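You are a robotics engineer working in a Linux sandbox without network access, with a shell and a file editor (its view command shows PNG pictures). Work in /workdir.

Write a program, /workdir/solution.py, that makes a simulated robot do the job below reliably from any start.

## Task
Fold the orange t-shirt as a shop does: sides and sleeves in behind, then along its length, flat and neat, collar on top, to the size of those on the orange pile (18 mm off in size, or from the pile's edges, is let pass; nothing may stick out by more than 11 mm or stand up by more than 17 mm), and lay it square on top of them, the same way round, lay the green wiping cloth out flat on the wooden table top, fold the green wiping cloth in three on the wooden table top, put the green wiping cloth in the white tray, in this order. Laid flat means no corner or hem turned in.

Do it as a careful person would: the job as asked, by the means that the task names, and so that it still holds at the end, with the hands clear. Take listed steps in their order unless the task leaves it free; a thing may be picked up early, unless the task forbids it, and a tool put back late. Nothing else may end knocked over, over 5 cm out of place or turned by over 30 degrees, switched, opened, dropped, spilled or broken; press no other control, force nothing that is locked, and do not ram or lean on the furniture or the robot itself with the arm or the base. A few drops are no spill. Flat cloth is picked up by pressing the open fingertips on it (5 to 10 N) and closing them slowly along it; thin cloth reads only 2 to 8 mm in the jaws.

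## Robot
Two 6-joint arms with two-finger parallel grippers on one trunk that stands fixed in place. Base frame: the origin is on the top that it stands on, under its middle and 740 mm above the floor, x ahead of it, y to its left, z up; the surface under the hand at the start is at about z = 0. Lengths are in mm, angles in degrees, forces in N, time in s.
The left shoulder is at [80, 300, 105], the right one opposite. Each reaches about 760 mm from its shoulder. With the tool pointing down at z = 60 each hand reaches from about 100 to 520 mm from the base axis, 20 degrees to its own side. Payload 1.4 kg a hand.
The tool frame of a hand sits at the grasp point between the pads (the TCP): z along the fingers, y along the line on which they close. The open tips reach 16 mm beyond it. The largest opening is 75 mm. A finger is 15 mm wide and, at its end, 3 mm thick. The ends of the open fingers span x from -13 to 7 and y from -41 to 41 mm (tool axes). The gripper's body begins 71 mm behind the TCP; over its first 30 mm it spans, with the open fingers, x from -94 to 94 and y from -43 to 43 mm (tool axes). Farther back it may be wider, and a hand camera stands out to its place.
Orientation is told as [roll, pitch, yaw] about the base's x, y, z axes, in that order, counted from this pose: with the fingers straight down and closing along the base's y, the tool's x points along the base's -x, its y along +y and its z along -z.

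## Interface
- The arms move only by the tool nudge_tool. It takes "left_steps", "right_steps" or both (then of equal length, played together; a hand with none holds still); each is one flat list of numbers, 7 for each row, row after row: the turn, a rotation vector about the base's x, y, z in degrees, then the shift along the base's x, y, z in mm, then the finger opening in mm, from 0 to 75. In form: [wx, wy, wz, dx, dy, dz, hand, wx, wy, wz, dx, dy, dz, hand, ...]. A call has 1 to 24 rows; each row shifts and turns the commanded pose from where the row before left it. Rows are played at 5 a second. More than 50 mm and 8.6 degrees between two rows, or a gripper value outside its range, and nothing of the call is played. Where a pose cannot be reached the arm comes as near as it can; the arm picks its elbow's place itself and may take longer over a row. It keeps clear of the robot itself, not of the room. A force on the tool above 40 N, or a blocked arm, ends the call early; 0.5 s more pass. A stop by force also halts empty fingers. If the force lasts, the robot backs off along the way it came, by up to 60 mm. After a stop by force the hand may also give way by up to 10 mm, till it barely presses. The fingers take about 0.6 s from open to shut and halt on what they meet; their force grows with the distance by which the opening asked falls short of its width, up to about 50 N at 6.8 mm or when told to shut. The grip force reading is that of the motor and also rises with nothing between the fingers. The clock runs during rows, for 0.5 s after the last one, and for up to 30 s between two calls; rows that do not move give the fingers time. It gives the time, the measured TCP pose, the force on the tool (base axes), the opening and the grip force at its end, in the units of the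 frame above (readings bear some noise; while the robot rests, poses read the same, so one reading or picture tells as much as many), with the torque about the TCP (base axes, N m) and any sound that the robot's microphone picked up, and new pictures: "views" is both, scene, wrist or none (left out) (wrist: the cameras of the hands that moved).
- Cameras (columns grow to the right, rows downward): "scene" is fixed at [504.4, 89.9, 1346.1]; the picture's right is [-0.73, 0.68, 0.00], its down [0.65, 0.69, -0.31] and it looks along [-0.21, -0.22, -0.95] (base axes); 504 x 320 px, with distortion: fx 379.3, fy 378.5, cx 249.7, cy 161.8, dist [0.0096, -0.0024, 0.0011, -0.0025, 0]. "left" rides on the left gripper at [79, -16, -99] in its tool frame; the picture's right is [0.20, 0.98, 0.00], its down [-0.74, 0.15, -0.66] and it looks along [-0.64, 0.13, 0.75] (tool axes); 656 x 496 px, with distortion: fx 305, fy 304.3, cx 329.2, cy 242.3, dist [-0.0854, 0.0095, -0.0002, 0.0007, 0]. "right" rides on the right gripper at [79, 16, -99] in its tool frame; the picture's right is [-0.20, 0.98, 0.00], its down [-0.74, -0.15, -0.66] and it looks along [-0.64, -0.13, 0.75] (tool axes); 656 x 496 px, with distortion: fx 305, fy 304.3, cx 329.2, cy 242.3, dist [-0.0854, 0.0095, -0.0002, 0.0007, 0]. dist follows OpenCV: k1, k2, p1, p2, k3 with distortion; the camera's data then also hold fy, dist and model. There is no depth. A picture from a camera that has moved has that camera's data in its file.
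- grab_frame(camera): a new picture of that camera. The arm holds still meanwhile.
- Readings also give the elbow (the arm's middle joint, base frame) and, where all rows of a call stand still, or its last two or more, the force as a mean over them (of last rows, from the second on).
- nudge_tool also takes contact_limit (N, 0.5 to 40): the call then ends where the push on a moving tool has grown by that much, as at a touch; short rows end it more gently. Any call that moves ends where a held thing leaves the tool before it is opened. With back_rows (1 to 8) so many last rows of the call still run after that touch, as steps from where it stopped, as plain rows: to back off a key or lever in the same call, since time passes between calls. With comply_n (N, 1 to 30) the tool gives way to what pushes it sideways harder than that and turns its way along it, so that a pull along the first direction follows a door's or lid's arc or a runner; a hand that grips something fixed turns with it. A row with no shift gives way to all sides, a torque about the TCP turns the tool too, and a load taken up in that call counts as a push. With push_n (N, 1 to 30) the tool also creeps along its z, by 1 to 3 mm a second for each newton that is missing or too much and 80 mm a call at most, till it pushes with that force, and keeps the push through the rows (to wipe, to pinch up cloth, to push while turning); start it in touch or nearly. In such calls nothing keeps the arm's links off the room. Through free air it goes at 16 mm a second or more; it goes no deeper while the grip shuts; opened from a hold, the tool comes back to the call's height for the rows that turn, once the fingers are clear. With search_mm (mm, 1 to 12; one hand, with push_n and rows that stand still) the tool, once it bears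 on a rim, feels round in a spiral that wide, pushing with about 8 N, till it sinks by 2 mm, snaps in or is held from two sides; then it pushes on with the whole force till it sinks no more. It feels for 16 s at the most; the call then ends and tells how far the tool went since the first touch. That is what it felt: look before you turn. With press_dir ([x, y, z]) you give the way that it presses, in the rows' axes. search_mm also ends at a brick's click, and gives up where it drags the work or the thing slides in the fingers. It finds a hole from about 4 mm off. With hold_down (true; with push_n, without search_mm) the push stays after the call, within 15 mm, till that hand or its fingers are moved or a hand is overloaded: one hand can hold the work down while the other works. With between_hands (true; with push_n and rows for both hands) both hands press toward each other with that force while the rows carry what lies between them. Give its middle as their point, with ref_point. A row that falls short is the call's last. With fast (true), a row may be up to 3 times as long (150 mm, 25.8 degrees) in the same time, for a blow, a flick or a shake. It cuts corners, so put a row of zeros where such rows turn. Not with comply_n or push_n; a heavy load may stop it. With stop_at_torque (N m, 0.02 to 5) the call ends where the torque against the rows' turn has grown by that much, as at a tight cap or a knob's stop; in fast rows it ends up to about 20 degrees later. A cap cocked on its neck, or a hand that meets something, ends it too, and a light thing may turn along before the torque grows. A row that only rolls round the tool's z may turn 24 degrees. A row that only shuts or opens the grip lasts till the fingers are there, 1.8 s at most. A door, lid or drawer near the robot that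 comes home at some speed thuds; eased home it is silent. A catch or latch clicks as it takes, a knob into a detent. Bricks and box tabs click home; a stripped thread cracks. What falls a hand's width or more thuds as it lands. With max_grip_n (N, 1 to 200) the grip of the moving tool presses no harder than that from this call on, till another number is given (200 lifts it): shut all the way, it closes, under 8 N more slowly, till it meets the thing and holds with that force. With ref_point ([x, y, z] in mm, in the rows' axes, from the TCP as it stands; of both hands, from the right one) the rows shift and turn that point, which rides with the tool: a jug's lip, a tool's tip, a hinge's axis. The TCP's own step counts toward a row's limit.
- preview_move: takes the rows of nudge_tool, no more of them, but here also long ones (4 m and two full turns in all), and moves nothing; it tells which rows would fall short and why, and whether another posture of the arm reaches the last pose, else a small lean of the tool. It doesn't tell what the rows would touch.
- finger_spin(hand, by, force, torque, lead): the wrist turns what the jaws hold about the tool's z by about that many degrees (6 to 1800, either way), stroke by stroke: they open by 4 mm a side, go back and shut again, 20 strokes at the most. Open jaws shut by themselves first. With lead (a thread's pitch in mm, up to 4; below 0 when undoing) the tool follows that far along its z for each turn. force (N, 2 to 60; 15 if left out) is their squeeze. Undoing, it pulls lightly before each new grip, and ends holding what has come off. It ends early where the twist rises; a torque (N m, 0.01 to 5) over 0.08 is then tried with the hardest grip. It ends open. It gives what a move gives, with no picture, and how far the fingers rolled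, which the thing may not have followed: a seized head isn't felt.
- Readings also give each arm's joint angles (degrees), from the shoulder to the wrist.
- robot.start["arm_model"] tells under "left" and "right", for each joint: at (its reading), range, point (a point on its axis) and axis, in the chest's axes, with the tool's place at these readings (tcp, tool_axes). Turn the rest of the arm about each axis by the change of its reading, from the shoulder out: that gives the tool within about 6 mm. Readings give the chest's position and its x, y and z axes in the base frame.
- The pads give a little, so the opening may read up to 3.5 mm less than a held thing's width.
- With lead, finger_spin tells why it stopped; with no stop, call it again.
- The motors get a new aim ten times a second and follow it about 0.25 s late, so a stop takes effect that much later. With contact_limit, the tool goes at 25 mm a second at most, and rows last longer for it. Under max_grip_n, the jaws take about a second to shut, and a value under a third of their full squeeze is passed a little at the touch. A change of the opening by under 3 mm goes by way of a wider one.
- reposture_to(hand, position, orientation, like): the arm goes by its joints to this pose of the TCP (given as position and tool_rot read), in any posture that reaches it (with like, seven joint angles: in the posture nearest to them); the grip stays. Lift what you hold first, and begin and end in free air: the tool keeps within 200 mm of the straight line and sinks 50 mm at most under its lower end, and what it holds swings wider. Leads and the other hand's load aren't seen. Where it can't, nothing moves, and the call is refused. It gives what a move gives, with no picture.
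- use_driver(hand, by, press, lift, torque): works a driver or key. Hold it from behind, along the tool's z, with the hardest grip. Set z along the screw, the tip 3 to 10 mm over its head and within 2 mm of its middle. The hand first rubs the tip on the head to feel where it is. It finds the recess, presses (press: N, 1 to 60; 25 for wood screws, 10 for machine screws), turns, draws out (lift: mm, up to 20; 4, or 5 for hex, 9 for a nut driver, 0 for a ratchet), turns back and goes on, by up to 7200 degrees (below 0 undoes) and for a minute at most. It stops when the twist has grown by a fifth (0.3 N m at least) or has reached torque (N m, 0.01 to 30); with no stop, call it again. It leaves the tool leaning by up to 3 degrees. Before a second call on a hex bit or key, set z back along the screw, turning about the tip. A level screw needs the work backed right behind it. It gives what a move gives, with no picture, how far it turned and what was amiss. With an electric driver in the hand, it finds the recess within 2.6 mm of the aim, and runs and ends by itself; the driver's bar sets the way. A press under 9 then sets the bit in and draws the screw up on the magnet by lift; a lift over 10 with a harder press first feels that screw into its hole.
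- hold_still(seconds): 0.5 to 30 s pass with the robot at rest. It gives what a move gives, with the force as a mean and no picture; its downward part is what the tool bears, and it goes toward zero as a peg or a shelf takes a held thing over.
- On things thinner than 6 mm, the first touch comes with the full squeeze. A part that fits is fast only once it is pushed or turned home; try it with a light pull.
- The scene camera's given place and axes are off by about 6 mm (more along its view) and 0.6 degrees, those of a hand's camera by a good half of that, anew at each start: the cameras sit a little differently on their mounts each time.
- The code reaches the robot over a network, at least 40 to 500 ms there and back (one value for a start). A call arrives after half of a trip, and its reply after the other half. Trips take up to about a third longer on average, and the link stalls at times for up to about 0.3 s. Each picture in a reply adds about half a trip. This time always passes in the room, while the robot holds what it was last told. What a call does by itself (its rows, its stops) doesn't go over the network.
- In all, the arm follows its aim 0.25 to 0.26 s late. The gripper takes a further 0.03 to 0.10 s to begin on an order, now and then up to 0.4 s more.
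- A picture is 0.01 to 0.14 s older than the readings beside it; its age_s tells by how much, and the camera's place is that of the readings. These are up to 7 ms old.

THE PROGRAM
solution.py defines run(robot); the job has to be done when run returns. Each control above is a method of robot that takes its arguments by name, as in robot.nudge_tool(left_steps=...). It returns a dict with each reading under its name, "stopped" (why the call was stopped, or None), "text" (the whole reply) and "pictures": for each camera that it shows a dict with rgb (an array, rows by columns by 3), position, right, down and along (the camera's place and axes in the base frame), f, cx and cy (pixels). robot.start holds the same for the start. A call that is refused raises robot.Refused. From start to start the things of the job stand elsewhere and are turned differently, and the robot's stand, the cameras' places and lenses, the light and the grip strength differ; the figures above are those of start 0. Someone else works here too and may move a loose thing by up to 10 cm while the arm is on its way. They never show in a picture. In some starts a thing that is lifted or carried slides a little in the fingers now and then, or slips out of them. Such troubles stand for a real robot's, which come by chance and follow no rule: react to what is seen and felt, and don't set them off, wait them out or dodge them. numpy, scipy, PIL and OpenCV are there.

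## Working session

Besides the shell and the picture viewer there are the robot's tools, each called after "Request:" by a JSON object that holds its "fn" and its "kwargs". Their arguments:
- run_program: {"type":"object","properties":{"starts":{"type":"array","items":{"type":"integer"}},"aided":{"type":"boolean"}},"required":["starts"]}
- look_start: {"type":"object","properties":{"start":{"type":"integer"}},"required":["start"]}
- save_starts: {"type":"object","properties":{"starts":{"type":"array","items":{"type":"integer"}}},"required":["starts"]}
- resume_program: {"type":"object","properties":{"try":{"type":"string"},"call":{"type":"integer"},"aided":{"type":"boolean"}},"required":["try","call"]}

Start 0 reads:
clock: 0.0
left_position: [397.7, 295.2, 110.7]
left_tool_rot: [-0.5, 0.3, 0.0]
left_force: [-0.5, -0.2, 0.3]
left_wrist_torque: [-0.02, 0.02, 0.01]
left_grip_width: 75.0
left_gripper_force: 0.0
left_joint angles: [0.5, 24.8, 0.0, 77.6, 77.9, 89.5, 0.5]
left_elbow: [191.2, 297.7, 346.3]
right_position: [394.8, -295.7, 125.5]
right_tool_rot: [0.3, 1.2, -0.1]
right_force: [-0.4, -0.2, 0.0]
right_wrist_torque: [0.0, 0.0, 0.01]
right_grip_width: 75.2
right_gripper_force: 0.1
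right_joint angles: [0.5, 25.3, 0.0, 73.7, 82.3, 89.7, 0.6]
right_elbow: [195.1, -298.2, 343.9]
chest position: [0.2, 0.2, 105.1]
chest axes: [[1.0, 0.0, 0.0], [0.0, 1.0, 0.0], [0.0, 0.0, 1.0]]
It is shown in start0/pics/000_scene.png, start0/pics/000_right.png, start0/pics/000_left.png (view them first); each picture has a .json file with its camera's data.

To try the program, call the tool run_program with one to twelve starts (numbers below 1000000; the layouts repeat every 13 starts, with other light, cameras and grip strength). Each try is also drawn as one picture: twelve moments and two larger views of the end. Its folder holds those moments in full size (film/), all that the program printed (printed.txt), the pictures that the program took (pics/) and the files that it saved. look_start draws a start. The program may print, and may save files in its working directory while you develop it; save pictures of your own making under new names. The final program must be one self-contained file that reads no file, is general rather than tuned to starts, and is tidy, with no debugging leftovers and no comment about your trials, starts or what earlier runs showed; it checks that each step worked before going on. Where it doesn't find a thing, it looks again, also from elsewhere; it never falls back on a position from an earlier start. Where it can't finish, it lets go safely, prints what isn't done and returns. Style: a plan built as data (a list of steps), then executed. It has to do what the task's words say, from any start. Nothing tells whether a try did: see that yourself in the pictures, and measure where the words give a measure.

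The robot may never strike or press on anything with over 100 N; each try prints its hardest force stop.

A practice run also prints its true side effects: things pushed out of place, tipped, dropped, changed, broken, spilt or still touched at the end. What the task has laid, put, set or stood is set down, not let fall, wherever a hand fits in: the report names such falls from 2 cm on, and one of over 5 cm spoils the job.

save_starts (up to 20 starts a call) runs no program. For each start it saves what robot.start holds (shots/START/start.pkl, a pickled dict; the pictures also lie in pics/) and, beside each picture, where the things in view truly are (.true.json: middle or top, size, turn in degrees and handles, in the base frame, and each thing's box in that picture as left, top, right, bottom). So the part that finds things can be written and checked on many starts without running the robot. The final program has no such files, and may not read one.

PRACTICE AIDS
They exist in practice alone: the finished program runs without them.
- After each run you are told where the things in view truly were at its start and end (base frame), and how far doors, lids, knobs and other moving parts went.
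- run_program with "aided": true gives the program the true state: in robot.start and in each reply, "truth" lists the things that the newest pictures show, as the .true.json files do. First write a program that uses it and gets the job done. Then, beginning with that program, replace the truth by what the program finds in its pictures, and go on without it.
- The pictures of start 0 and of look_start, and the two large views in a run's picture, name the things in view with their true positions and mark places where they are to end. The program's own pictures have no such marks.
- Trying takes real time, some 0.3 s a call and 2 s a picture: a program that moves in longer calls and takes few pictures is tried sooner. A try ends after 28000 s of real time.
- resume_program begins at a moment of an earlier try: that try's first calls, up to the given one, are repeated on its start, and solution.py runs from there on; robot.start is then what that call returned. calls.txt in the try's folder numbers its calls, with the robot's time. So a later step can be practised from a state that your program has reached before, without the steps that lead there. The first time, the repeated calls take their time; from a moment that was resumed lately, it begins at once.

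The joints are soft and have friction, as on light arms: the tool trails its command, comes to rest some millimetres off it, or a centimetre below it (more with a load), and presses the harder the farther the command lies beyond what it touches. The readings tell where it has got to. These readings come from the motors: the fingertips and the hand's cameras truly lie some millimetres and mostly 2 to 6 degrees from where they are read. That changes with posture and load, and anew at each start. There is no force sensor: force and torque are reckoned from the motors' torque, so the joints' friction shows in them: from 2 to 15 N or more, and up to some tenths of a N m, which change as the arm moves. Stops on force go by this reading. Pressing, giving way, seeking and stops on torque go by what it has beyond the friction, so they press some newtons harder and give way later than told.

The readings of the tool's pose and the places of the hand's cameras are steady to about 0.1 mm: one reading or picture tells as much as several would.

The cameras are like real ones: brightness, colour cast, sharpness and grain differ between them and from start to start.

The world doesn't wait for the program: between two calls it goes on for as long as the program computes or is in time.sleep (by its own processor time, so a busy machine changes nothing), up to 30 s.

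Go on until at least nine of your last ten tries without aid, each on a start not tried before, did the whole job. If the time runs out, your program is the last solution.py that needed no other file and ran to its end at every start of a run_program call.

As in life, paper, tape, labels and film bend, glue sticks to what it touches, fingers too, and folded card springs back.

```bash
cd /workdir; ls -laR . | head -50; cat start0/pics/*.json; nproc; free -g; python3 -c "import numpy, scipy, cv2, PIL; print(numpy.__version__, scipy.__version__, cv2.__version__, PIL.__version__)"
```

```text
.:
total 16
drwxr-xr-x  4 agent agent 4096 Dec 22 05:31 .
drwxr-xr-x 22 root  root  4096 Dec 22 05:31 ..
drwxr-xr-x  2 agent agent 4096 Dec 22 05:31 pics
drwxr-xr-x  3 agent agent 4096 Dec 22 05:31 start0

./pics:
total 8
drwxr-xr-x 2 agent agent 4096 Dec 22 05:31 .
drwxr-xr-x 4 agent agent 4096 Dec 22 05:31 ..

./start0:
total 12
drwxr-xr-x 3 agent agent 4096 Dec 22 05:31 .
drwxr-xr-x 4 agent agent 4096 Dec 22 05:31 ..
drwxr-xr-x 2 agent agent 4096 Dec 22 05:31 pics

./start0/pics:
total 1040
drwxr-xr-x 2 agent agent   4096 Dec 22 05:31 .
drwxr-xr-x 3 agent agent   4096 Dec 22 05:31 ..
-rw-r--r-- 1 agent agent    273 Jan  1  1970 000_left.json
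-rw-r--r-- 1 agent agent 382268 Jan  1  1970 000_left.png
-rw-r--r-- 1 agent agent    275 Jan  1  1970 000_right.json
-rw-r--r-- 1 agent agent 414300 Jan  1  1970 000_right.png
-rw-r--r-- 1 agent agent    273 Jan  1  1970 000_scene.json
-rw-r--r-- 1 agent agent 239432 Jan  1  1970 000_scene.png
{"position": [318.7, 279.6, 211.1], "right": [-0.2033, 0.9791, -0.0059], "down": [0.7418, 0.158, 0.6516], "along": [0.639, 0.1281, -0.7584], "f": 305.0, "cx": 329.2, "cy": 242.3, "fy": 304.3, "dist": [-0.0854, 0.0095, -0.0002, 0.0007, 0], "model": "radial", "age_s": 0.023}{"position": [318.3, -279.8, 226.7], "right": [0.2036, 0.9791, 0.0018], "down": [0.7528, -0.1578, 0.6391], "along": [0.626, -0.1288, -0.7692], "f": 305.0, "cx": 329.2, "cy": 242.3, "fy": 304.3, "dist": [-0.0854, 0.0095, -0.0002, 0.0007, 0], "model": "radial", "age_s": 0.031}{"position": [504.4, 89.9, 1346.1], "right": [-0.7303, 0.6831, 0.0], "down": [0.6499, 0.6949, -0.3078], "along": [-0.2103, -0.2248, -0.9514], "f": 379.3, "cx": 249.7, "cy": 161.8, "fy": 378.5, "dist": [0.0096, -0.0024, 0.0011, -0.0025, 0], "model": "radial", "age_s": 0.05}2
               total        used        free      shared  buff/cache   available
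Mem:               3           0           3           0           0           3
Swap:              0           0           0
2.3.5 1.16.1 4.12.0 12.3.0
```

View /workdir/start0/pics/000_scene.png

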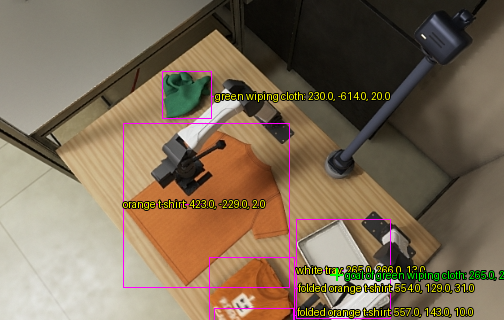

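View /workdir/start0/pics/000_left.png

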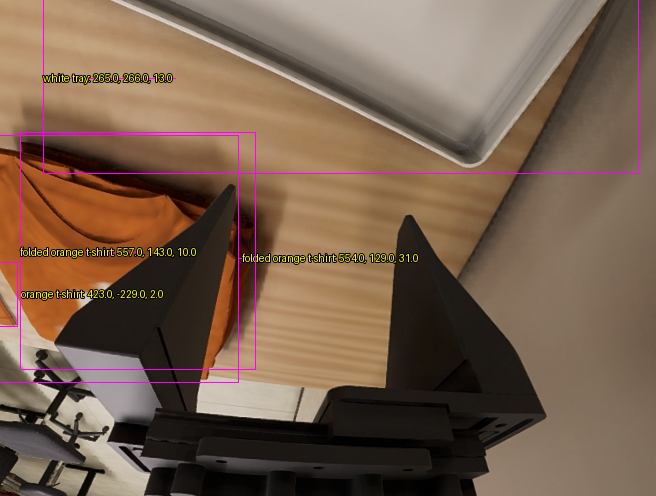

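View /workdir/start0/pics/000_right.png

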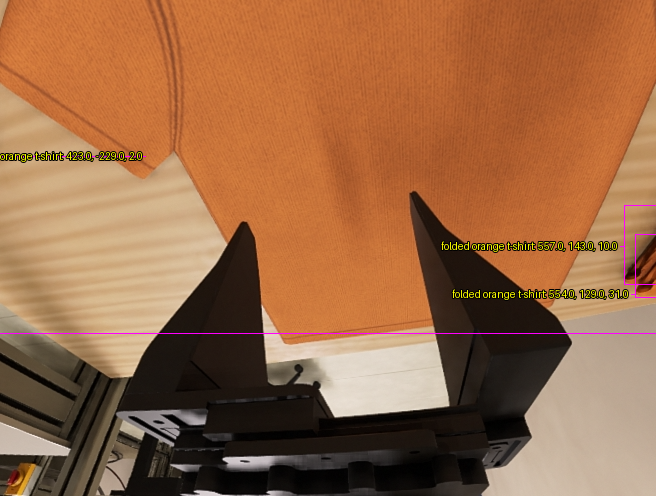

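Request:
{"fn": "save_starts", "kwargs": {"starts": [0,1,2,3,4,5,6,7,8,9,10,11,12,13,14,15,16,17,18,19]}}

```text
shots/0: start.pkl, pics/000_scene.true.json, pics/000_right.true.json, pics/000_left.true.json
shots/1: start.pkl, pics/000_scene.true.json, pics/000_right.true.json, pics/000_left.true.json
shots/2: start.pkl, pics/000_scene.true.json, pics/000_right.true.json, pics/000_left.true.json
shots/3: start.pkl, pics/000_scene.true.json, pics/000_right.true.json, pics/000_left.true.json
shots/4: start.pkl, pics/000_scene.true.json, pics/000_right.true.json, pics/000_left.true.json
shots/5: start.pkl, pics/000_scene.true.json, pics/000_right.true.json, pics/000_left.true.json
shots/6: start.pkl, pics/000_scene.true.json, pics/000_right.true.json, pics/000_left.true.json
shots/7: start.pkl, pics/000_scene.true.json, pics/000_right.true.json, pics/000_left.true.json
shots/8: start.pkl, pics/000_scene.true.json, pics/000_right.true.json, pics/000_left.true.json
shots/9: start.pkl, pics/000_scene.true.json, pics/000_right.true.json, pics/000_left.true.json
shots/10: start.pkl, pics/000_scene.true.json, pics/000_right.true.json, pics/000_left.true.json
shots/11: start.pkl, pics/000_scene.true.json, pics/000_right.true.json, pics/000_left.true.json
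shots/12: start.pkl, pics/000_scene.true.json, pics/000_right.true.json, pics/000_left.true.json
shots/13: start.pkl, pics/000_scene.true.json, pics/000_right.true.json, pics/000_left.true.json
shots/14: start.pkl, pics/000_scene.true.json, pics/000_right.true.json, pics/000_left.true.json
shots/15: start.pkl, pics/000_scene.true.json, pics/000_right.true.json, pics/000_left.true.json
shots/16: start.pkl, pics/000_scene.true.json, pics/000_right.true.json, pics/000_left.true.json
shots/17: start.pkl, pics/000_scene.true.json, pics/000_right.true.json, pics/000_left.true.json
shots/18: start.pkl, pics/000_scene.true.json, pics/000_right.true.json, pics/000_left.true.json
shots/19: start.pkl, pics/000_scene.true.json, pics/000_right.true.json, pics/000_left.true.json
```

Request:
{"fn": "look_start", "kwargs": {"start": 1}}

```text
clock: 0.0
left_position: [398.5, 295.6, 117.5]
left_tool_rot: [-0.3, 0.1, 0.0]
left_force: [0.0, 0.4, 0.6]
left_wrist_torque: [0.0, 0.01, 0.0]
left_grip_width: 75.1
left_gripper_force: 0.0
left_joint angles: [0.5, 24.9, 0.0, 75.9, 79.3, 89.7, 0.5]
left_elbow: [192.8, 298.0, 346.6]
right_position: [396.2, -296.1, 124.5]
right_tool_rot: [0.3, 1.1, -0.2]
right_force: [0.0, 0.4, -0.1]
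right_wrist_torque: [-0.03, 0.03, -0.04]
right_grip_width: 75.1
right_gripper_force: 0.0
right_joint angles: [0.4, 25.4, 0.0, 73.7, 81.9, 89.7, 0.6]
right_elbow: [192.3, -296.2, 346.7]
chest position: [-0.2, 0.0, 105.0]
chest axes: [[1.0, 0.0, 0.0], [0.0, 1.0, 0.0], [0.0, 0.0, 1.0]]
pictures: runs/002_start1/pics/000_scene.png, runs/002_start1/pics/000_right.png, runs/002_start1/pics/000_left.png
```

```bash
cd /workdir; ls -R shots/0 runs; cat shots/0/pics/*.true.json; python3 -c "
import pickle
s=pickle.load(open('shots/0/start.pkl','rb'))
for k,v in s.items():
    if k=='pictures':
        for c,p in v.items():
            print(c,{a:(b if a!='rgb' else b.shape) for a,b in p.items()})
    else: print(k,':',v)
"
```

```text
runs:
002_start1

runs/002_start1:
pics

runs/002_start1/pics:
000_left.json
000_left.png
000_right.json
000_right.png
000_scene.json
000_scene.png

shots/0:
pics
start.pkl

shots/0/pics:
000_left.json
000_left.png
000_left.true.json
000_right.json
000_right.png
000_right.true.json
000_scene.json
000_scene.png
000_scene.true.json
{"time_s": 0.0, "things": [{"name": "orange t-shirt", "centre": [423.0, -229.0, 2.0], "corners": [[301.0, 48.0, 3.0], [291.0, -501.0, 3.0], [679.0, -416.0, 3.0], [686.0, -51.0, 2.0]], "top_z": 7.0, "own_corners": [[686.0, -51.0, 2.0], [679.0, -416.0, 3.0], [291.0, -501.0, 3.0], [301.0, 48.0, 3.0]], "lies_open": 1.0, "neck": [199.0, -225.0, 2.0], "box": [-23, 262, 17, 326]}, {"name": "green wiping cloth", "centre": [230.0, -614.0, 20.0], "corners": [[108.0, -598.0, 4.0], [243.0, -724.0, 3.0], [349.0, -575.0, 15.0], [232.0, -532.0, 22.0]], "top_z": 58.0, "own_corners": [[243.0, -724.0, 3.0], [199.0, -675.0, 1.0], [108.0, -598.0, 4.0], [307.0, -653.0, 1.0]], "lies_open": 0.28}, {"name": "wooden table top", "top": [340.0, -159.0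, 0.0], "size": [1192.0, 790.0], "yaw": 90.0}, {"name": "wiper tray", "top": [265.0, 266.0, 4.0], "size": [304.0, 174.0], "yaw": 76.0}, {"name": "white tray", "centre": [265.0, 266.0, 13.0], "size": [310.0, 180.0, 25.0], "yaw": 76.0, "tilt": 0, "foot_top_z": [0.0, 25.0], "box": [43, -22, 638, 173]}, {"name": "folded orange t-shirt", "centre": [554.0, 129.0, 31.0], "size": [215.0, 244.0, 21.0], "yaw": 83.0, "tilt": 0, "foot_top_z": [21.0, 41.0], "box": [-20, 135, 238, 382]}, {"name": "folded orange t-shirt", "centre": [557.0, 143.0, 10.0], "size": [215.0, 244.0, 21.0], "yaw": 80.0, "tilt": 0, "foot_top_z": [-2.0, 22.0], "box": [20, 132, 255, 369]}]}{"time_s": 0.0, "things": [{"name": "orange t-shirt", "centre": [423.0, -229.0, 2.0], "corners": [[301.0, 48.0, 3.0], [291.0, -501.0, 3.0], [679.0, -416.0, 3.0], [686.0, -51.0, 2.0]], "top_z": 7.0, "own_corners": [[686.0, -51.0, 2.0], [679.0, -416.0, 3.0], [291.0, -501.0, 3.0], [301.0, 48.0, 3.0]], "lies_open": 1.0, "neck": [199.0, -225.0, 2.0], "box": [-15, -15, 681, 333]}, {"name": "green wiping cloth", "centre": [230.0, -614.0, 20.0], "corners": [[108.0, -598.0, 4.0], [243.0, -724.0, 3.0], [349.0, -575.0, 15.0], [232.0, -532.0, 22.0]], "top_z": 58.0, "own_corners": [[243.0, -724.0, 3.0], [199.0, -675.0, 1.0], [108.0, -598.0, 4.0], [307.0, -653.0, 1.0]], "lies_open": 0.28}, {"name": "wooden table top", "top": [340.0, -159.0, 0.0], "size": [1192.0, 790.0], "yaw": 90.0}, {"name": "wiper tray", "top": [265.0, 266.0, 4.0], "size": [304.0, 174.0], "yaw": 76.0}, {"name": "white tray", "centre": [265.0, 266.0, 13.0], "size": [310.0, 180.0, 25.0], "yaw": 76.0, "tilt": 0, "foot_top_z": [0.0, 25.0]}, {"name": "folded orange t-shirt", "centre": [554.0, 129.0, 31.0], "size": [215.0, 244.0, 21.0], "yaw": 83.0, "tilt": 0, "foot_top_z": [21.0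, 41.0], "box": [635, 234, 683, 297]}, {"name": "folded orange t-shirt", "centre": [557.0, 143.0, 10.0], "size": [215.0, 244.0, 21.0], "yaw": 80.0, "tilt": 0, "foot_top_z": [-2.0, 22.0], "box": [624, 205, 683, 284]}]}{"time_s": 0.0, "things": [{"name": "orange t-shirt", "centre": [423.0, -229.0, 2.0], "corners": [[301.0, 48.0, 3.0], [291.0, -501.0, 3.0], [679.0, -416.0, 3.0], [686.0, -51.0, 2.0]], "top_z": 7.0, "own_corners": [[686.0, -51.0, 2.0], [679.0, -416.0, 3.0], [291.0, -501.0, 3.0], [301.0, 48.0, 3.0]], "lies_open": 1.0, "neck": [199.0, -225.0, 2.0], "box": [123, 123, 289, 287]}, {"name": "green wiping cloth", "centre": [230.0, -614.0, 20.0], "corners": [[108.0, -598.0, 4.0], [243.0, -724.0, 3.0], [349.0, -575.0, 15.0], [232.0, -532.0, 22.0]], "top_z": 58.0, "own_corners": [[243.0, -724.0, 3.0], [199.0, -675.0, 1.0], [108.0, -598.0, 4.0], [307.0, -653.0, 1.0]], "lies_open": 0.28, "box": [162, 71, 211, 118]}, {"name": "wooden table top", "top": [340.0, -159.0, 0.0], "size": [1192.0, 790.0], "yaw": 90.0}, {"name": "wiper tray", "top": [265.0, 266.0, 4.0], "size": [304.0, 174.0], "yaw": 76.0}, {"name": "white tray", "centre": [265.0, 266.0, 13.0], "size": [310.0, 180.0, 25.0], "yaw": 76.0, "tilt": 0, "foot_top_z": [0.0, 25.0], "box": [296, 219, 390, 318]}, {"name": "folded orange t-shirt", "centre": [554.0, 129.0, 31.0], "size": [215.0, 244.0, 21.0], "yaw": 83.0, "tilt": 0, "foot_top_z": [21.0, 41.0], "box": [209, 257, 294, 325]}, {"name": "folded orange t-shirt", "centre": [557.0, 143.0, 10.0], "size": [215.0, 244.0, 21.0], "yaw": 80.0, "tilt": 0, "foot_top_z": [-2.0, 22.0], "box": [214, 308, 293, 325]}]}stopped : None
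text : clock: 0.0
left_position: [397.7, 295.2, 110.7]
left_tool_rot: [-0.5, 0.3, 0.0]
left_force: [-0.5, -0.2, 0.3]
left_wrist_torque: [-0.02, 0.02, 0.01]
left_grip_width: 75.0
left_gripper_force: 0.0
left_joint angles: [0.5, 24.8, 0.0, 77.6, 77.9, 89.5, 0.5]
left_elbow: [191.2, 297.7, 346.3]
right_position: [394.8, -295.7, 125.5]
right_tool_rot: [0.3, 1.2, -0.1]
right_force: [-0.4, -0.2, 0.0]
right_wrist_torque: [0.0, 0.0, 0.01]
right_grip_width: 75.2
right_gripper_force: 0.1
right_joint angles: [0.5, 25.3, 0.0, 73.7, 82.3, 89.7, 0.6]
right_elbow: [195.1, -298.2, 343.9]
chest position: [0.2, 0.2, 105.1]
chest axes: [[1.0, 0.0, 0.0], [0.0, 1.0, 0.0], [0.0, 0.0, 1.0]]
clock : 0.0
left_position : [397.7, 295.2, 110.7]
left_tool_rot : [-0.5, 0.3, 0.0]
left_force : [-0.5, -0.2, 0.3]
left_wrist_torque : [-0.02, 0.02, 0.01]
left_grip_width : 75.0
left_gripper_force : 0.0
left_joint angles : [0.5, 24.8, 0.0, 77.6, 77.9, 89.5, 0.5]
left_elbow : [191.2, 297.7, 346.3]
right_position : [394.8, -295.7, 125.5]
right_tool_rot : [0.3, 1.2, -0.1]
right_force : [-0.4, -0.2, 0.0]
right_wrist_torque : [0.0, 0.0, 0.01]
right_grip_width : 75.2
right_gripper_force : 0.1
right_joint angles : [0.5, 25.3, 0.0, 73.7, 82.3, 89.7, 0.6]
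right_elbow : [195.1, -298.2, 343.9]
chest position : [0.2, 0.2, 105.1]
chest axes : [[1.0, 0.0, 0.0], [0.0, 1.0, 0.0], [0.0, 0.0, 1.0]]
scene {'position': array([ 504.4,   89.9, 1346.1]), 'right': array([-0.7303,  0.6831,  0.    ]), 'down': array([ 0.6499,  0.6949, -0.3078]), 'along': array([-0.2103, -0.2248, -0.9514]), 'f': 379.3, 'cx': 249.7, 'cy': 161.8, 'fy': 378.5, 'dist': array([ 0.0096, -0.0024,  0.0011, -0.0025,  0.    ]), 'model': 'radial', 'age_s': 0.05, 'rgb': (320, 504, 3)}
right {'position': array([ 318.3, -279.8,  226.7]), 'right': array([0.2036, 0.9791, 0.0018]), 'down': array([ 0.7528, -0.1578,  0.6391]), 'along': array([ 0.626 , -0.1288, -0.7692]), 'f': 305.0, 'cx': 329.2, 'cy': 242.3, 'fy': 304.3, 'dist': array([-0.0854,  0.0095, -0.0002,  0.0007,  0.    ]), 'model': 'radial', 'age_s': 0.031, 'rgb': (496, 656, 3)}
left {'position': array([318.7, 279.6, 211.1]), 'right': array([-0.2033,  0.9791, -0.0059]), 'down': array([0.7418, 0.158 , 0.6516]), 'along': array([ 0.639 ,  0.1281, -0.7584]), 'f': 305.0, 'cx': 329.2, 'cy': 242.3, 'fy': 304.3, 'dist': array([-0.0854,  0.0095, -0.0002,  0.0007,  0.    ]), 'model': 'radial', 'age_s': 0.023, 'rgb': (496, 656, 3)}
arm_model : {'left': {'at': [0.52, 24.76, 0.0, 77.61, 77.88, 89.51, 0.51], 'range': [[-148.0, 173.0], [-88.0, 118.0], [0.0, 0.0], [2.0, 175.0], [-88.0, 88.0], [2.0, 178.0], [-118.0, 118.0]], 'point': [[60.0, 300.0, -40.9], [80.0, 299.8, 0.0], [80.0, 299.8, 0.0], [190.6, 298.8, 239.8], [442.7, 296.5, 245.8], [481.9, 296.1, 171.7], [442.2, 296.2, 136.5]], 'axis': [[0.0, 0.0, -1.0], [0.0091, 1.0, 0.0], [0.0, 0.0, 0.0], [0.0091, 1.0, 0.0], [0.0091, 1.0, 0.0], [1.0, -0.0091, -0.0045], [0.0046, 0.0084, 1.0]], 'slides': [False, False, False, False, False, False, False], 'tcp': [397.6, 295.1, 5.8], 'tool_axes':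 [[-1.0, 0.0002, 0.0046], [0.0001, 1.0, -0.0084], [-0.0046, -0.0084, -1.0]]}, 'right': {'at': [0.5, 25.25, 0.0, 73.71, 82.27, 89.68, 0.56], 'range': [[-148.0, 173.0], [-88.0, 118.0], [0.0, 0.0], [2.0, 175.0], [-88.0, 88.0], [2.0, 178.0], [-118.0, 118.0]], 'point': [[60.0, -300.0, -40.9], [80.0, -299.8, 0.0], [80.0, -299.8, 0.0], [192.6, -298.8, 238.8], [444.0, -296.6, 259.9], [481.9, -296.3, 185.1], [441.6, -296.5, 150.6]], 'axis': [[0.0, 0.0, 1.0], [-0.0087, 1.0, 0.0], [0.0, 0.0, 0.0], [-0.0087, 1.0, 0.0], [-0.0087, 1.0, 0.0], [-0.9997, -0.0087, 0.0214], [-0.0215, 0.0054, -0.9998]], 'slides': [False, False, False, False, False, False, False], 'tcp': [394.8, -295.7, 20.6], 'tool_axes': [[-0.9998, 0.0011, 0.0215], [0.0012, 1.0, 0.0054], [-0.0215, 0.0054, -0.9998]]}}
```

```bash
cd /workdir; mkdir -p v; python3 -c "
from PIL import Image, ImageDraw
import pickle
for name,rng in (('a',range(0,9)),('b',range(9,18))):
    W=Image.new('RGB',(504*3,320*3))
    for k,i in enumerate(rng):
        s=pickle.load(open(f'shots/{i}/start.pkl','rb'))
        im=Image.fromarray(s['pictures']['scene']['rgb'])
        ImageDraw.Draw(im).text((5,5),str(i),fill=(255,0,0))
        W.paste(im,(504*(k%3),320*(k//3)))
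    W.save(f'v/starts_{name}.png')
"
```

```text
(no output)
```

View /workdir/v/starts_a.png

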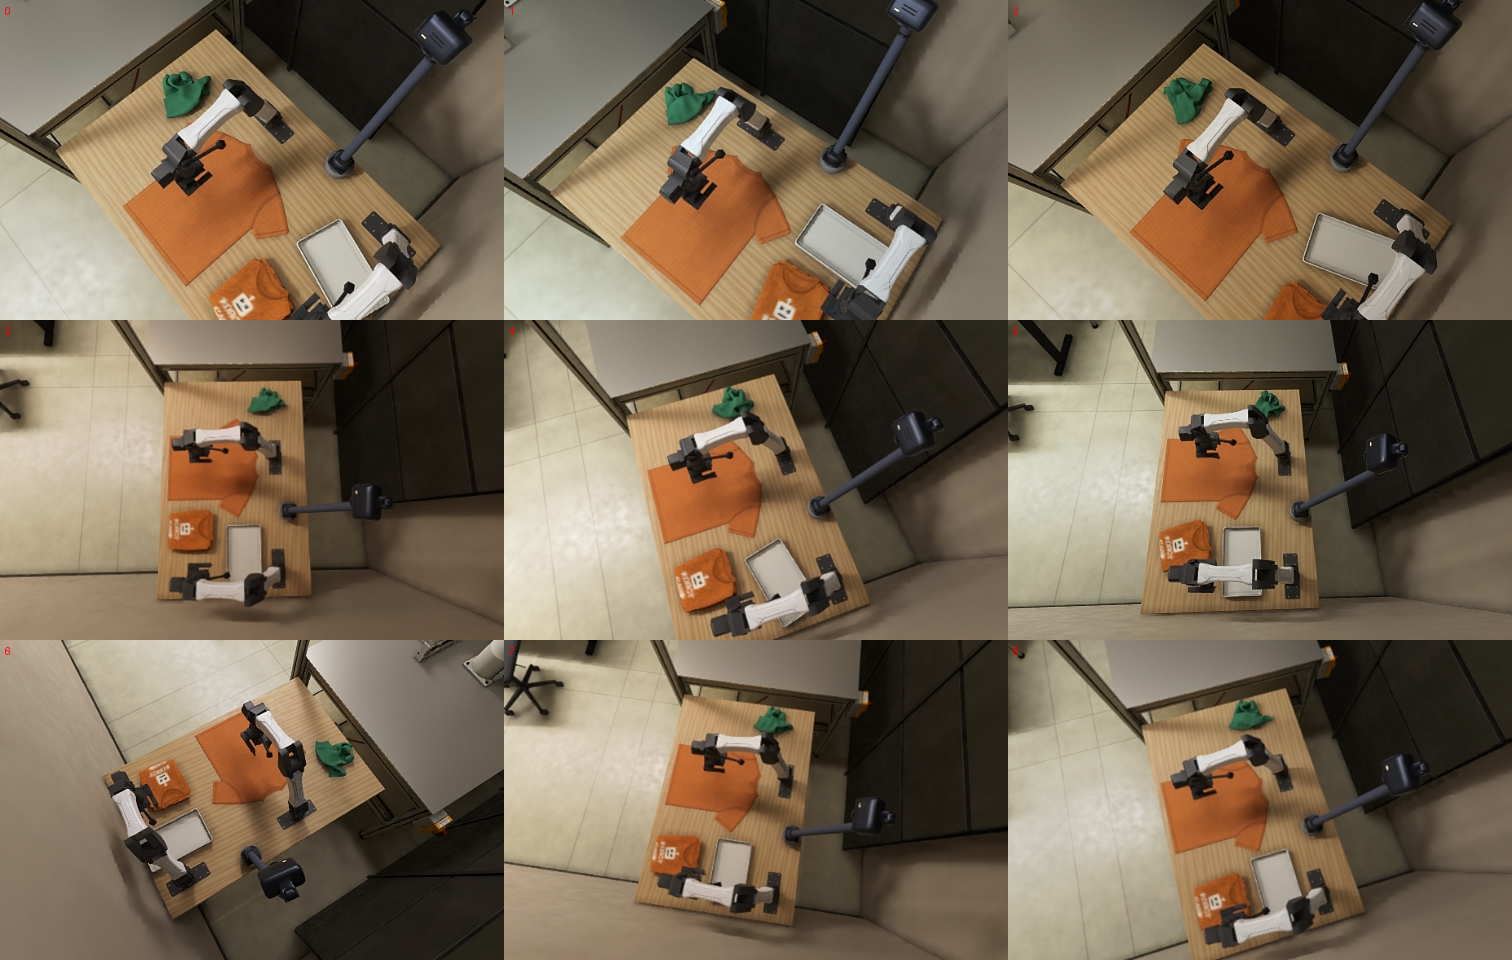

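View /workdir/v/starts_b.png

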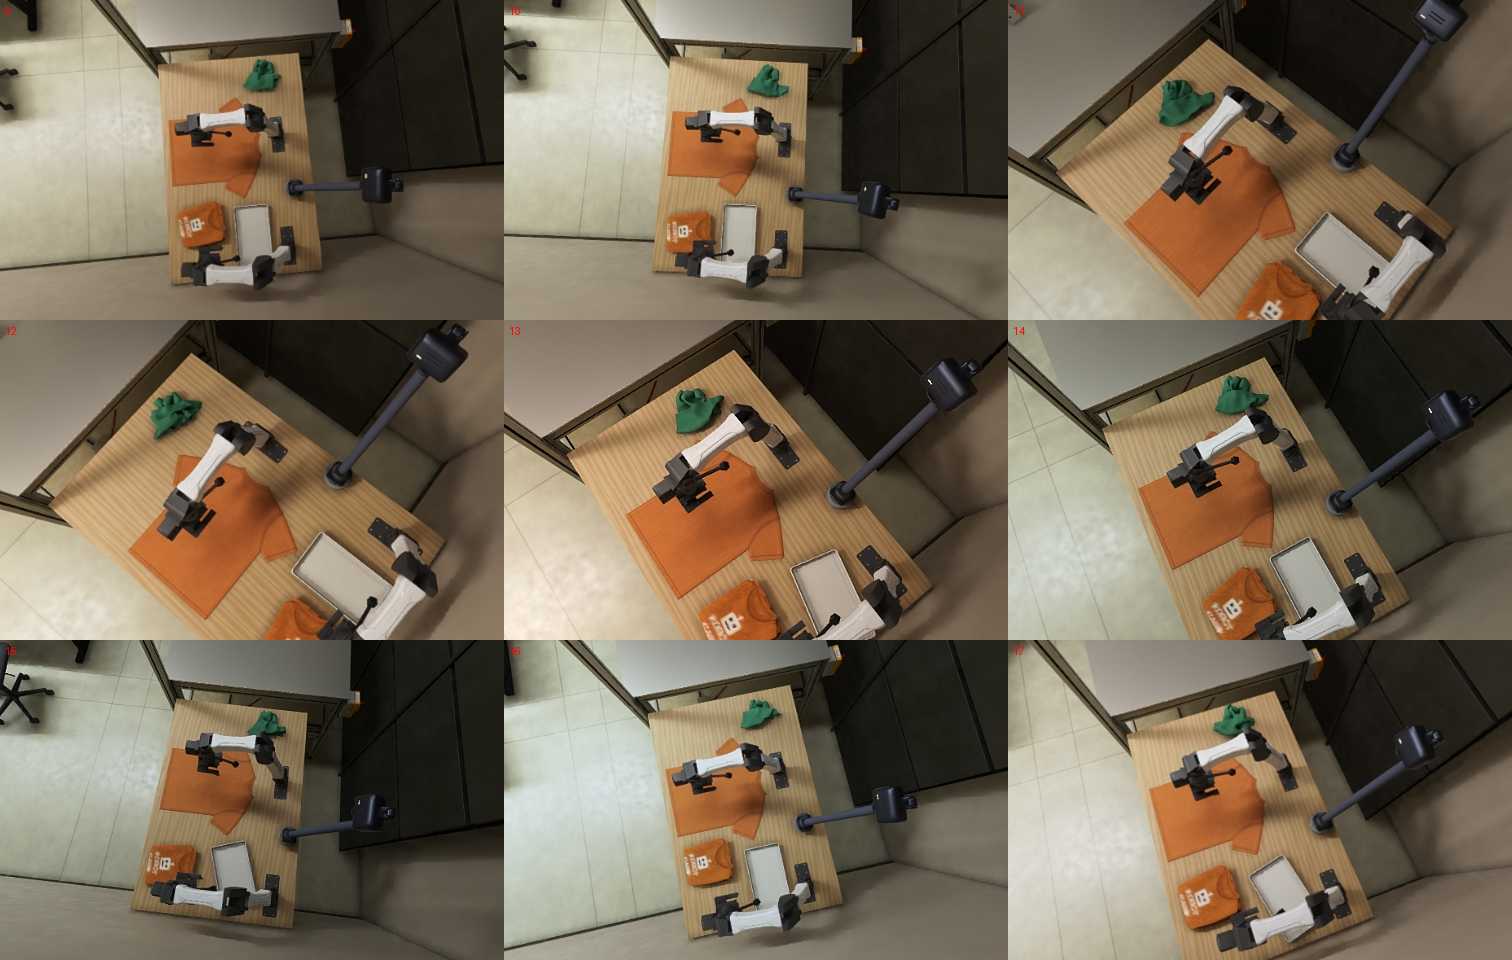

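```bash
cd /workdir; python3 -c "
import json,pickle
for i in range(20):
    T={}
    print('---',i, pickle.load(open(f'shots/{i}/start.pkl','rb'))['pictures']['scene']['position'])
    for t in json.load(open(f'shots/{i}/pics/000_scene.true.json'))['things']:
        n=t['name']
        if n=='orange t-shirt': print(' shirt',t['centre'],[c[:2] for c in t['own_corners']],t['neck'],t['top_z'])
        elif n.startswith('green'): print(' green',t['centre'],t['top_z'],t['lies_open'])
        elif n=='wiper tray': pass
        else: print(' ',n[:12],t.get('centre',t.get('top')),t['size'],t['yaw'])
" | sed 's/\.0//g'
```

```text
--- 0 [ 504.4   89.9 1346.1]
 shirt [423, -229, 2] [[686, -51], [679, -416], [291, -501], [301, 48]] [199, -225, 2] 7
 green [230, -614, 20] 58 0.28
  wooden table [340, -159, 0] [1192, 790] 90
  white tray [265, 266, 13] [310, 180, 25] 76
  folded orang [554, 129, 31] [215, 244, 21] 83
  folded orang [557, 143, 10] [215, 244, 21] 80
--- 1 [ 657.8  113.  1298.2]
 shirt [441, -249, 2] [[701, -67], [701, -431], [314, -524], [314, 26]] [217, -249, 2] 7
 green [142, -624, 16] 49 0.29
  wooden table [340, -159, 0] [1192, 790] 90
  white tray [258, 216, 13] [310, 180, 25] -89
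  folded orang [523, 164, 31] [215, 244, 21] 100
  folded orang [520, 165, 10] [215, 244, 21] 97
--- 2 [ 538.9   39.7 1346.7]
 shirt [441, -249, 2] [[701, -67], [701, -431], [314, -524], [314, 26]] [217, -249, 2] 7
 green [171, -631, 16] 52 0.27
  wooden table [340, -159, 0] [1192, 790] 90
  white tray [258, 222, 13] [310, 180, 25] 109
  folded orang [573, 213, 31] [215, 244, 21] 93
  folded orang [573, 219, 10] [215, 244, 21] 91
--- 3 [ 221.1   33.4 1367.3]
 shirt [391, -249, 2] [[651, -67], [651, -431], [264, -524], [264, 26]] [167, -249, 2] 7
 green [98, -620, 20] 54 0.23
  wooden table [290, -159, 0] [1192, 790] 90
  white tray [240, 226, 13] [310, 180, 25] 90
  folded orang [515, 91, 31] [215, 244, 21] 91
  folded orang [518, 99, 10] [215, 244, 21] 89
--- 4 [ 371.   203.2 1333.9]
 shirt [441, -249, 2] [[701, -67], [701, -431], [314, -524], [314, 26]] [217, -249, 2] 7
 green [200, -637, 19] 60 0.27
  wooden table [340, -159, 0] [1192, 790] 90
  white tray [267, 240, 13] [310, 180, 25] -77
  folded orang [566, 133, 31] [215, 244, 21] 94
  folded orang [566, 139, 10] [215, 244, 21] 91
--- 5 [ 231.8  300.6 1301.3]
 shirt [441, -249, 2] [[701, -67], [701, -431], [314, -524], [314, 26]] [217, -249, 2] 7
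 green [137, -631, 19] 58 0.27
  wooden table [340, -159, 0] [1192, 790] 90
  white tray [290, 226, 13] [310, 180, 25] 90
  folded orang [556, 151, 31] [215, 244, 21] 104
  folded orang [554, 153, 10] [215, 244, 21] 101
--- 6 [ -83.5   68.6 1317. ]
 shirt [441, -249, 2] [[701, -67], [701, -431], [314, -524], [314, 26]] [217, -249, 2] 7
 green [216, -639, 17] 48 0.3
  wooden table [340, -159, 0] [1192, 790] 90
  white tray [251, 267, 13] [310, 180, 25] -92
  folded orang [524, 190, 31] [215, 244, 21] 86
  folded orang [526, 201, 10] [215, 244, 21] 84
--- 7 [ 182.2  162.7 1345.7]
 shirt [441, -249, 2] [[701, -67], [701, -431], [314, -524], [314, 26]] [217, -249, 2] 7
 green [178, -642, 19] 59 0.28
  wooden table [340, -159, 0] [1192, 790] 90
  white tray [290, 226, 13] [310, 180, 25] 90
  folded orang [574, 187, 31] [215, 244, 21] 94
  folded orang [573, 193, 10] [215, 244, 21] 91
--- 8 [ 295.8  113.9 1351.2]
 shirt [401, -233, 2] [[662, -52], [659, -417], [272, -506], [276, 42]] [177, -231, 2] 7
 green [136, -647, 18] 46 0.27
  wooden table [290, -159, 0] [1192, 790] 90
  folded orang [500, 212, 31] [215, 244, 21] 91
  folded orang [502, 220, 10] [215, 244, 21] 89
  white tray [240, 226, 13] [310, 180, 25] 90
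--- 9 [ 238.7  -38.4 1376.9]
 shirt [391, -249, 2] [[651, -67], [651, -431], [264, -524], [264, 26]] [167, -249, 2] 7
 green [108, -633, 19] 57 0.27
  wooden table [290, -159, 0] [1192, 790] 90
  folded orang [502, 145, 31] [215, 244, 21] 99
  white tray [240, 226, 13] [310, 180, 25] 90
  folded orang [499, 147, 10] [215, 244, 21] 97
--- 10 [ 242.8  -23.6 1384.8]
 shirt [441, -249, 2] [[701, -67], [701, -431], [314, -524], [314, 26]] [217, -249, 2] 7
 green [175, -628, 16] 46 0.3
  wooden table [340, -159, 0] [1192, 790] 90
  white tray [290, 226, 13] [310, 180, 25] 90
  folded orang [552, 226, 31] [215, 244, 21] 97
  folded orang [550, 230, 10] [215, 244, 21] 94
--- 11 [ 586.4   89.8 1326.5]
 shirt [441, -249, 2] [[701, -67], [701, -431], [314, -524], [314, 26]] [217, -249, 2] 7
 green [232, -627, 16] 50 0.3
  wooden table [340, -159, 0] [1192, 790] 90
  white tray [290, 226, 13] [310, 180, 25] 90
  folded orang [548, 145, 31] [215, 244, 21] 94
  folded orang [547, 151, 10] [215, 244, 21] 92
--- 12 [ 473.3  -31.8 1370.1]
 shirt [423, -234, 2] [[685, -55], [680, -420], [292, -507], [300, 42]] [199, -231, 2] 7
 green [190, -632, 21] 68 0.23
  wooden table [340, -159, 0] [1192, 790] 90
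  white tray [290, 226, 13] [310, 180, 25] 90
  folded orang [547, 225, 31] [215, 244, 21] 93
  folded orang [547, 232, 10] [215, 244, 21] 91
--- 13 [ 461.3   89.8 1353.7]
 shirt [423, -229, 2] [[686, -51], [679, -416], [291, -501], [301, 48]] [199, -225, 2] 7
 green [230, -614, 20] 58 0.28
  wooden table [340, -159, 0] [1192, 790] 90
  white tray [265, 266, 13] [310, 180, 25] 76
  folded orang [554, 129, 31] [215, 244, 21] 83
  folded orang [557, 143, 10] [215, 244, 21] 80
--- 14 [ 414.   115.2 1352.2]
 shirt [441, -249, 2] [[701, -67], [701, -431], [314, -524], [314, 26]] [217, -249, 2] 7
 green [142, -624, 16] 49 0.29
  wooden table [340, -159, 0] [1192, 790] 90
  white tray [258, 216, 13] [310, 180, 25] -89
  folded orang [523, 164, 31] [215, 244, 21] 100
  folded orang [520, 165, 10] [215, 244, 21] 97
--- 15 [ 185.5  184.8 1338.6]
 shirt [441, -249, 2] [[701, -67], [701, -431], [314, -524], [314, 26]] [217, -249, 2] 7
 green [171, -631, 16] 52 0.27
  wooden table [340, -159, 0] [1192, 790] 90
  white tray [258, 222, 13] [310, 180, 25] 109
  folded orang [573, 213, 31] [215, 244, 21] 93
  folded orang [573, 219, 10] [215, 244, 21] 91
--- 16 [ 258.2  -22.1 1375. ]
 shirt [391, -249, 2] [[651, -67], [651, -431], [264, -524], [264, 26]] [167, -249, 2] 7
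 green [98, -620, 20] 54 0.23
  wooden table [290, -159, 0] [1192, 790] 90
  white tray [240, 226, 13] [310, 180, 25] 90
  folded orang [515, 91, 31] [215, 244, 21] 91
  folded orang [518, 99, 10] [215, 244, 21] 89
--- 17 [ 376.7  205.4 1329.9]
 shirt [441, -249, 2] [[701, -67], [701, -431], [314, -524], [314, 26]] [217, -249, 2] 7
 green [200, -637, 19] 60 0.27
  wooden table [340, -159, 0] [1192, 790] 90
  white tray [267, 240, 13] [310, 180, 25] -77
  folded orang [566, 133, 31] [215, 244, 21] 94
  folded orang [566, 139, 10] [215, 244, 21] 91
--- 18 [ 323.6  127.8 1357.2]
 shirt [441, -249, 2] [[701, -67], [701, -431], [314, -524], [314, 26]] [217, -249, 2] 7
 green [137, -631, 19] 58 0.27
  wooden table [340, -159, 0] [1192, 790] 90
  white tray [290, 226, 13] [310, 180, 25] 90
  folded orang [556, 151, 31] [215, 244, 21] 104
  folded orang [554, 153, 10] [215, 244, 21] 101
--- 19 [ 261.7  149.4 1353.6]
 shirt [441, -249, 2] [[701, -67], [701, -431], [314, -524], [314, 26]] [217, -249, 2] 7
 green [216, -639, 17] 48 0.3
  wooden table [340, -159, 0] [1192, 790] 90
  white tray [251, 267, 13] [310, 180, 25] -92
  folded orang [524, 190, 31] [215, 244, 21] 86
  folded orang [526, 201, 10] [215, 244, 21] 84
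```

```bash
cd /workdir; mkdir -p src tools; cat > tools/reach.py <<'E'
import pickle, numpy as np
from scipy.spatial.transform import Rotation as Rot
from scipy.optimize import least_squares
s=pickle.load(open('/workdir/shots/0/start.pkl','rb'))
M=s['arm_model']; chest=np.array(s['chest position'])
IDX=[0,1,3,4,5,6]
def fk(side,q):
    m=M[side]; R=np.eye(3); t=np.zeros(3); pts=[]
    for k,i in enumerate(IDX):
        a=np.array(m['axis'][i]); a=a/np.linalg.norm(a); p=np.array(m['point'][i])
        pts.append(R@p+t+chest)
        r=Rot.from_rotvec(a*np.radians(q[k]-m['at'][i])).as_matrix()
        t=t+R@(p-r@p); R=R@r
    return R@np.array(m['tcp'])+t+chest, R@np.array(m['tool_axes']).T, pts
def ik(side,p,Rt,q0=None):
    m=M[side]; lo=np.array([m['range'][i][0] for i in IDX]); hi=np.array([m['range'][i][1] for i in IDX])
    if q0 is None: q0=np.array([m['at'][i] for i in IDX])
    def f(q):
        P,R,_=fk(side,q); return np.r_[P-p, 200*Rot.from_matrix(R@Rt.T).as_rotvec()]
    r=least_squares(f,q0,bounds=(lo,hi)); return r.x,np.linalg.norm(r.fun)
R0=np.diag([-1.,1,-1])
if __name__=='__main__':
    for side in ('left','right'):
        for q in ([0,0,90,0,90,0],[0,90,90,0,90,0],[0,0,0,0,90,0],[10,0,90,0,90,0],[0,0,90,0,100,0],[0,0,90,0,90,10]):
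            P,R,pts=fk(side,q); print(side,q,P.round(0),R[:,2].round(2),R[:,0].round(2),[x.round(0).tolist() for x in pts[2:]])
    for z in (16,60,150,300,450):
      for spin in (0,90):
        out=[]
        for tilt in (-30,-15,0,15,30,45,60,75,90):
            Rt=Rot.from_euler('y',-tilt,degrees=True).as_matrix()@Rot.from_euler('z',spin,degrees=True).as_matrix()@R0
            ok=[x for x in range(100,900,20) if ik('right',np.array([x,-300,z]),Rt)[1]<2]
            out.append((tilt,(min(ok)-60,max(ok)-60) if ok else None))
        print(z,spin,out)
E
time python3 tools/reach.py
```

```text
left [0, 0, 90, 0, 90, 0] [565. 300. 385.] [ 1.  0. -0.] [-0.  0. -1.] [[80.0, 300.0, 369.0], [325.0, 300.0, 429.0], [399.0, 300.0, 469.0], [434.0, 300.0, 429.0]]
left [0, 90, 90, 0, 90, 0] [ 360.  300. -380.] [-0.  0. -1.] [-1.  0.  0.] [[344.0, 300.0, 105.0], [404.0, 300.0, -140.0], [444.0, 300.0, -214.0], [404.0, 300.0, -249.0]]
left [0, 0, 0, 0, 90, 0] [ 64. 300. 854.] [0. 0. 1.] [ 1. -0. -0.] [[80.0, 300.0, 369.0], [20.0, 300.0, 614.0], [-19.0, 300.0, 688.0], [20.0, 300.0, 723.0]]
left [10, 0, 90, 0, 90, 0] [558. 212. 385.] [ 0.98 -0.17 -0.  ] [-0.  0. -1.] [[80.0, 297.0, 369.0], [321.0, 254.0, 429.0], [394.0, 241.0, 469.0], [429.0, 235.0, 429.0]]
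left [0, 0, 90, 0, 100, 0] [563. 329. 385.] [ 0.98  0.17 -0.  ] [-0. -0. -1.] [[80.0, 300.0, 369.0], [325.0, 300.0, 429.0], [399.0, 300.0, 469.0], [434.0, 306.0, 429.0]]
left [0, 0, 90, 0, 90, 10] [565. 293. 386.] [ 1.  0. -0.] [-0.   -0.17 -0.98] [[80.0, 300.0, 369.0], [325.0, 300.0, 429.0], [399.0, 300.0, 469.0], [434.0, 300.0, 429.0]]
right [0, 0, 90, 0, 90, 0] [ 566. -300.  385.] [ 1. -0.  0.] [ 0.  0. -1.] [[80.0, -300.0, 369.0], [325.0, -300.0, 429.0], [399.0, -300.0, 469.0], [435.0, -300.0, 429.0]]
right [0, 90, 90, 0, 90, 0] [ 360. -300. -380.] [ 0.  0. -1.] [-1.  0. -0.] [[344.0, -300.0, 105.0], [404.0, -300.0, -140.0], [444.0, -300.0, -214.0], [404.0, -300.0, -249.0]]
right [0, 0, 0, 0, 90, 0] [  64. -300.  854.] [-0.  0.  1.] [ 1. -0.  0.] [[80.0, -300.0, 369.0], [20.0, -300.0, 614.0], [-19.0, -300.0, 688.0], [20.0, -300.0, 723.0]]
right [10, 0, 90, 0, 90, 0] [ 558. -212.  385.] [0.98 0.17 0.  ] [ 0.  0. -1.] [[80.0, -296.0, 369.0], [321.0, -254.0, 429.0], [394.0, -241.0, 469.0], [429.0, -235.0, 429.0]]
right [0, 0, 90, 0, 100, 0] [ 563. -329.  385.] [ 0.98 -0.17  0.  ] [ 0.  0. -1.] [[80.0, -300.0, 369.0], [325.0, -300.0, 429.0], [399.0, -300.0, 469.0], [434.0, -306.0, 429.0]]
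right [0, 0, 90, 0, 90, 10] [ 566. -292.  386.] [ 1. -0.  0.] [ 0.    0.17 -0.98] [[80.0, -300.0, 369.0], [325.0, -300.0, 429.0], [399.0, -300.0, 469.0], [435.0, -300.0, 429.0]]
16 0 [(-30, (40, 300)), (-15, (40, 380)), (0, (40, 460)), (15, (40, 520)), (30, (60, 600)), (45, (140, 660)), (60, (260, 720)), (75, (340, 740)), (90, (500, 760))]
16 90 [(-30, (40, 300)), (-15, (40, 420)), (0, (40, 500)), (15, (40, 560)), (30, (40, 640)), (45, (40, 700)), (60, (40, 740)), (75, (40, 760)), (90, (40, 760))]
60 0 [(-30, (40, 240)), (-15, (40, 340)), (0, (40, 440)), (15, (40, 500)), (30, (40, 580)), (45, (100, 640)), (60, (120, 700)), (75, (300, 740)), (90, (440, 760))]
60 90 [(-30, (40, 240)), (-15, (40, 380)), (0, (40, 480)), (15, (40, 560)), (30, (80, 620)), (45, (100, 680)), (60, (40, 720)), (75, (40, 760)), (90, (40, 760))]
150 0 [(-30, None), (-15, None), (0, (100, 340)), (15, (80, 460)), (30, (60, 540)), (45, (40, 600)), (60, (100, 680)), (75, (200, 720)), (90, (240, 760))]
150 90 [(-30, None), (-15, None), (0, (140, 380)), (15, (100, 500)), (30, (120, 580)), (45, (140, 660)), (60, (160, 700)), (75, (160, 740)), (90, (340, 760))]
300 0 [(-30, None), (-15, None), (0, None), (15, None), (30, (220, 360)), (45, (120, 480)), (60, (60, 580)), (75, (40, 660)), (90, (100, 720))]
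300 90 [(-30, None), (-15, None), (0, None), (15, None), (30, (220, 440)), (45, (160, 540)), (60, (160, 620)), (75, (40, 700)), (90, (180, 720))]
450 0 [(-30, None), (-15, None), (0, None), (15, None), (30, None), (45, None), (60, (260, 320)), (75, (80, 500)), (90, (40, 600))]
450 90 [(-30, None), (-15, None), (0, None), (15, None), (30, None), (45, None), (60, (200, 440)), (75, (80, 560)), (90, (40, 640))]
real	0m58.212s
user	0m58.142s
sys	0m0.103s
```

```bash
cd /workdir; python3 -c "
from PIL import Image
import pickle
W=Image.new('RGB',(1500,900))
for k,(i,box) in enumerate(((4,(130,80,380,305)),(13,(100,40,400,320)))):
    s=pickle.load(open(f'shots/{i}/start.pkl','rb'))
    im=Image.fromarray(s['pictures']['scene']['rgb']).crop(box)
    W.paste(im.resize((750,int(750*im.size[1]/im.size[0])),Image.LANCZOS),(750*k,0))
W.crop((0,0,1500,700)).save('v/a.png')
for i in range(20):
    s=pickle.load(open(f'shots/{i}/start.pkl','rb'))
    print(i,[(c,p['rgb'].shape[:2],p['f'],p['dist'][0]) for c,p in s['pictures'].items()], s['chest position'])
"
```

```text
0 [('scene', (320, 504), 379.3, np.float64(0.0096)), ('right', (496, 656), 305.0, np.float64(-0.0854)), ('left', (496, 656), 305.0, np.float64(-0.0854))] [0.2, 0.2, 105.1]
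1 [('scene', (320, 504), 370.4, np.float64(0.0096)), ('right', (496, 656), 305.0, np.float64(-0.0854)), ('left', (496, 656), 305.0, np.float64(-0.0854))] [-0.2, 0.0, 105.0]
2 [('scene', (320, 504), 374.5, np.float64(0.0096)), ('right', (496, 656), 305.0, np.float64(-0.0854)), ('left', (496, 656), 305.0, np.float64(-0.0854))] [0.0, -0.2, 105.0]
3 [('scene', (320, 504), 249.2, np.float64(0.0096)), ('right', (496, 656), 305.0, np.float64(-0.0854)), ('left', (496, 656), 305.0, np.float64(-0.0854))] [-0.0, 0.0, 104.8]
4 [('scene', (320, 504), 297.6, np.float64(0.0096)), ('right', (496, 656), 305.0, np.float64(-0.0854)), ('left', (496, 656), 305.0, np.float64(-0.0854))] [0.0, -0.1, 105.1]
5 [('scene', (320, 504), 263.7, np.float64(0.0096)), ('right', (496, 656), 305.0, np.float64(-0.0854)), ('left', (496, 656), 305.0, np.float64(-0.0854))] [0.0, 0.0, 104.9]
6 [('scene', (320, 504), 274.1, np.float64(0.0096)), ('right', (496, 656), 305.0, np.float64(-0.0854)), ('left', (496, 656), 305.0, np.float64(-0.0854))] [0.0, 0.1, 105.1]
7 [('scene', (320, 504), 251.7, np.float64(0.0096)), ('right', (496, 656), 305.0, np.float64(-0.0854)), ('left', (496, 656), 305.0, np.float64(-0.0854))] [-0.2, -0.1, 105.0]
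8 [('scene', (320, 504), 279.8, np.float64(0.0096)), ('right', (496, 656), 305.0, np.float64(-0.0854)), ('left', (496, 656), 305.0, np.float64(-0.0854))] [0.1, 0.2, 104.9]
9 [('scene', (320, 504), 251.5, np.float64(0.0096)), ('right', (496, 656), 305.0, np.float64(-0.0854)), ('left', (496, 656), 305.0, np.float64(-0.0854))] [0.1, 0.0, 105.0]
10 [('scene', (320, 504), 250.0, np.float64(0.0096)), ('right', (496, 656), 305.0, np.float64(-0.0854)), ('left', (496, 656), 305.0, np.float64(-0.0854))] [0.0, -0.1, 104.9]
11 [('scene', (320, 504), 381.3, np.float64(0.0096)), ('right', (496, 656), 305.0, np.float64(-0.0854)), ('left', (496, 656), 305.0, np.float64(-0.0854))] [0.0, -0.1, 105.1]
12 [('scene', (320, 504), 380.2, np.float64(0.0096)), ('right', (496, 656), 305.0, np.float64(-0.0854)), ('left', (496, 656), 305.0, np.float64(-0.0854))] [0.0, 0.0, 105.0]
13 [('scene', (320, 504), 374.1, np.float64(0.0096)), ('right', (496, 656), 305.0, np.float64(-0.0854)), ('left', (496, 656), 305.0, np.float64(-0.0854))] [-0.0, -0.2, 105.1]
14 [('scene', (320, 504), 337.5, np.float64(0.0096)), ('right', (496, 656), 305.0, np.float64(-0.0854)), ('left', (496, 656), 305.0, np.float64(-0.0854))] [-0.1, 0.0, 104.9]
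15 [('scene', (320, 504), 252.2, np.float64(0.0096)), ('right', (496, 656), 305.0, np.float64(-0.0854)), ('left', (496, 656), 305.0, np.float64(-0.0854))] [-0.2, 0.1, 105.0]
16 [('scene', (320, 504), 262.9, np.float64(0.0096)), ('right', (496, 656), 305.0, np.float64(-0.0854)), ('left', (496, 656), 305.0, np.float64(-0.0854))] [-0.1, 0.0, 105.0]
17 [('scene', (320, 504), 300.2, np.float64(0.0096)), ('right', (496, 656), 305.0, np.float64(-0.0854)), ('left', (496, 656), 305.0, np.float64(-0.0854))] [0.1, -0.0, 105.2]
18 [('scene', (320, 504), 281.0, np.float64(0.0096)), ('right', (496, 656), 305.0, np.float64(-0.0854)), ('left', (496, 656), 305.0, np.float64(-0.0854))] [0.0, -0.0, 105.0]
19 [('scene', (320, 504), 251.8, np.float64(0.0096)), ('right', (496, 656), 305.0, np.float64(-0.0854)), ('left', (496, 656), 305.0, np.float64(-0.0854))] [-0.1, -0.1, 105.0]
```

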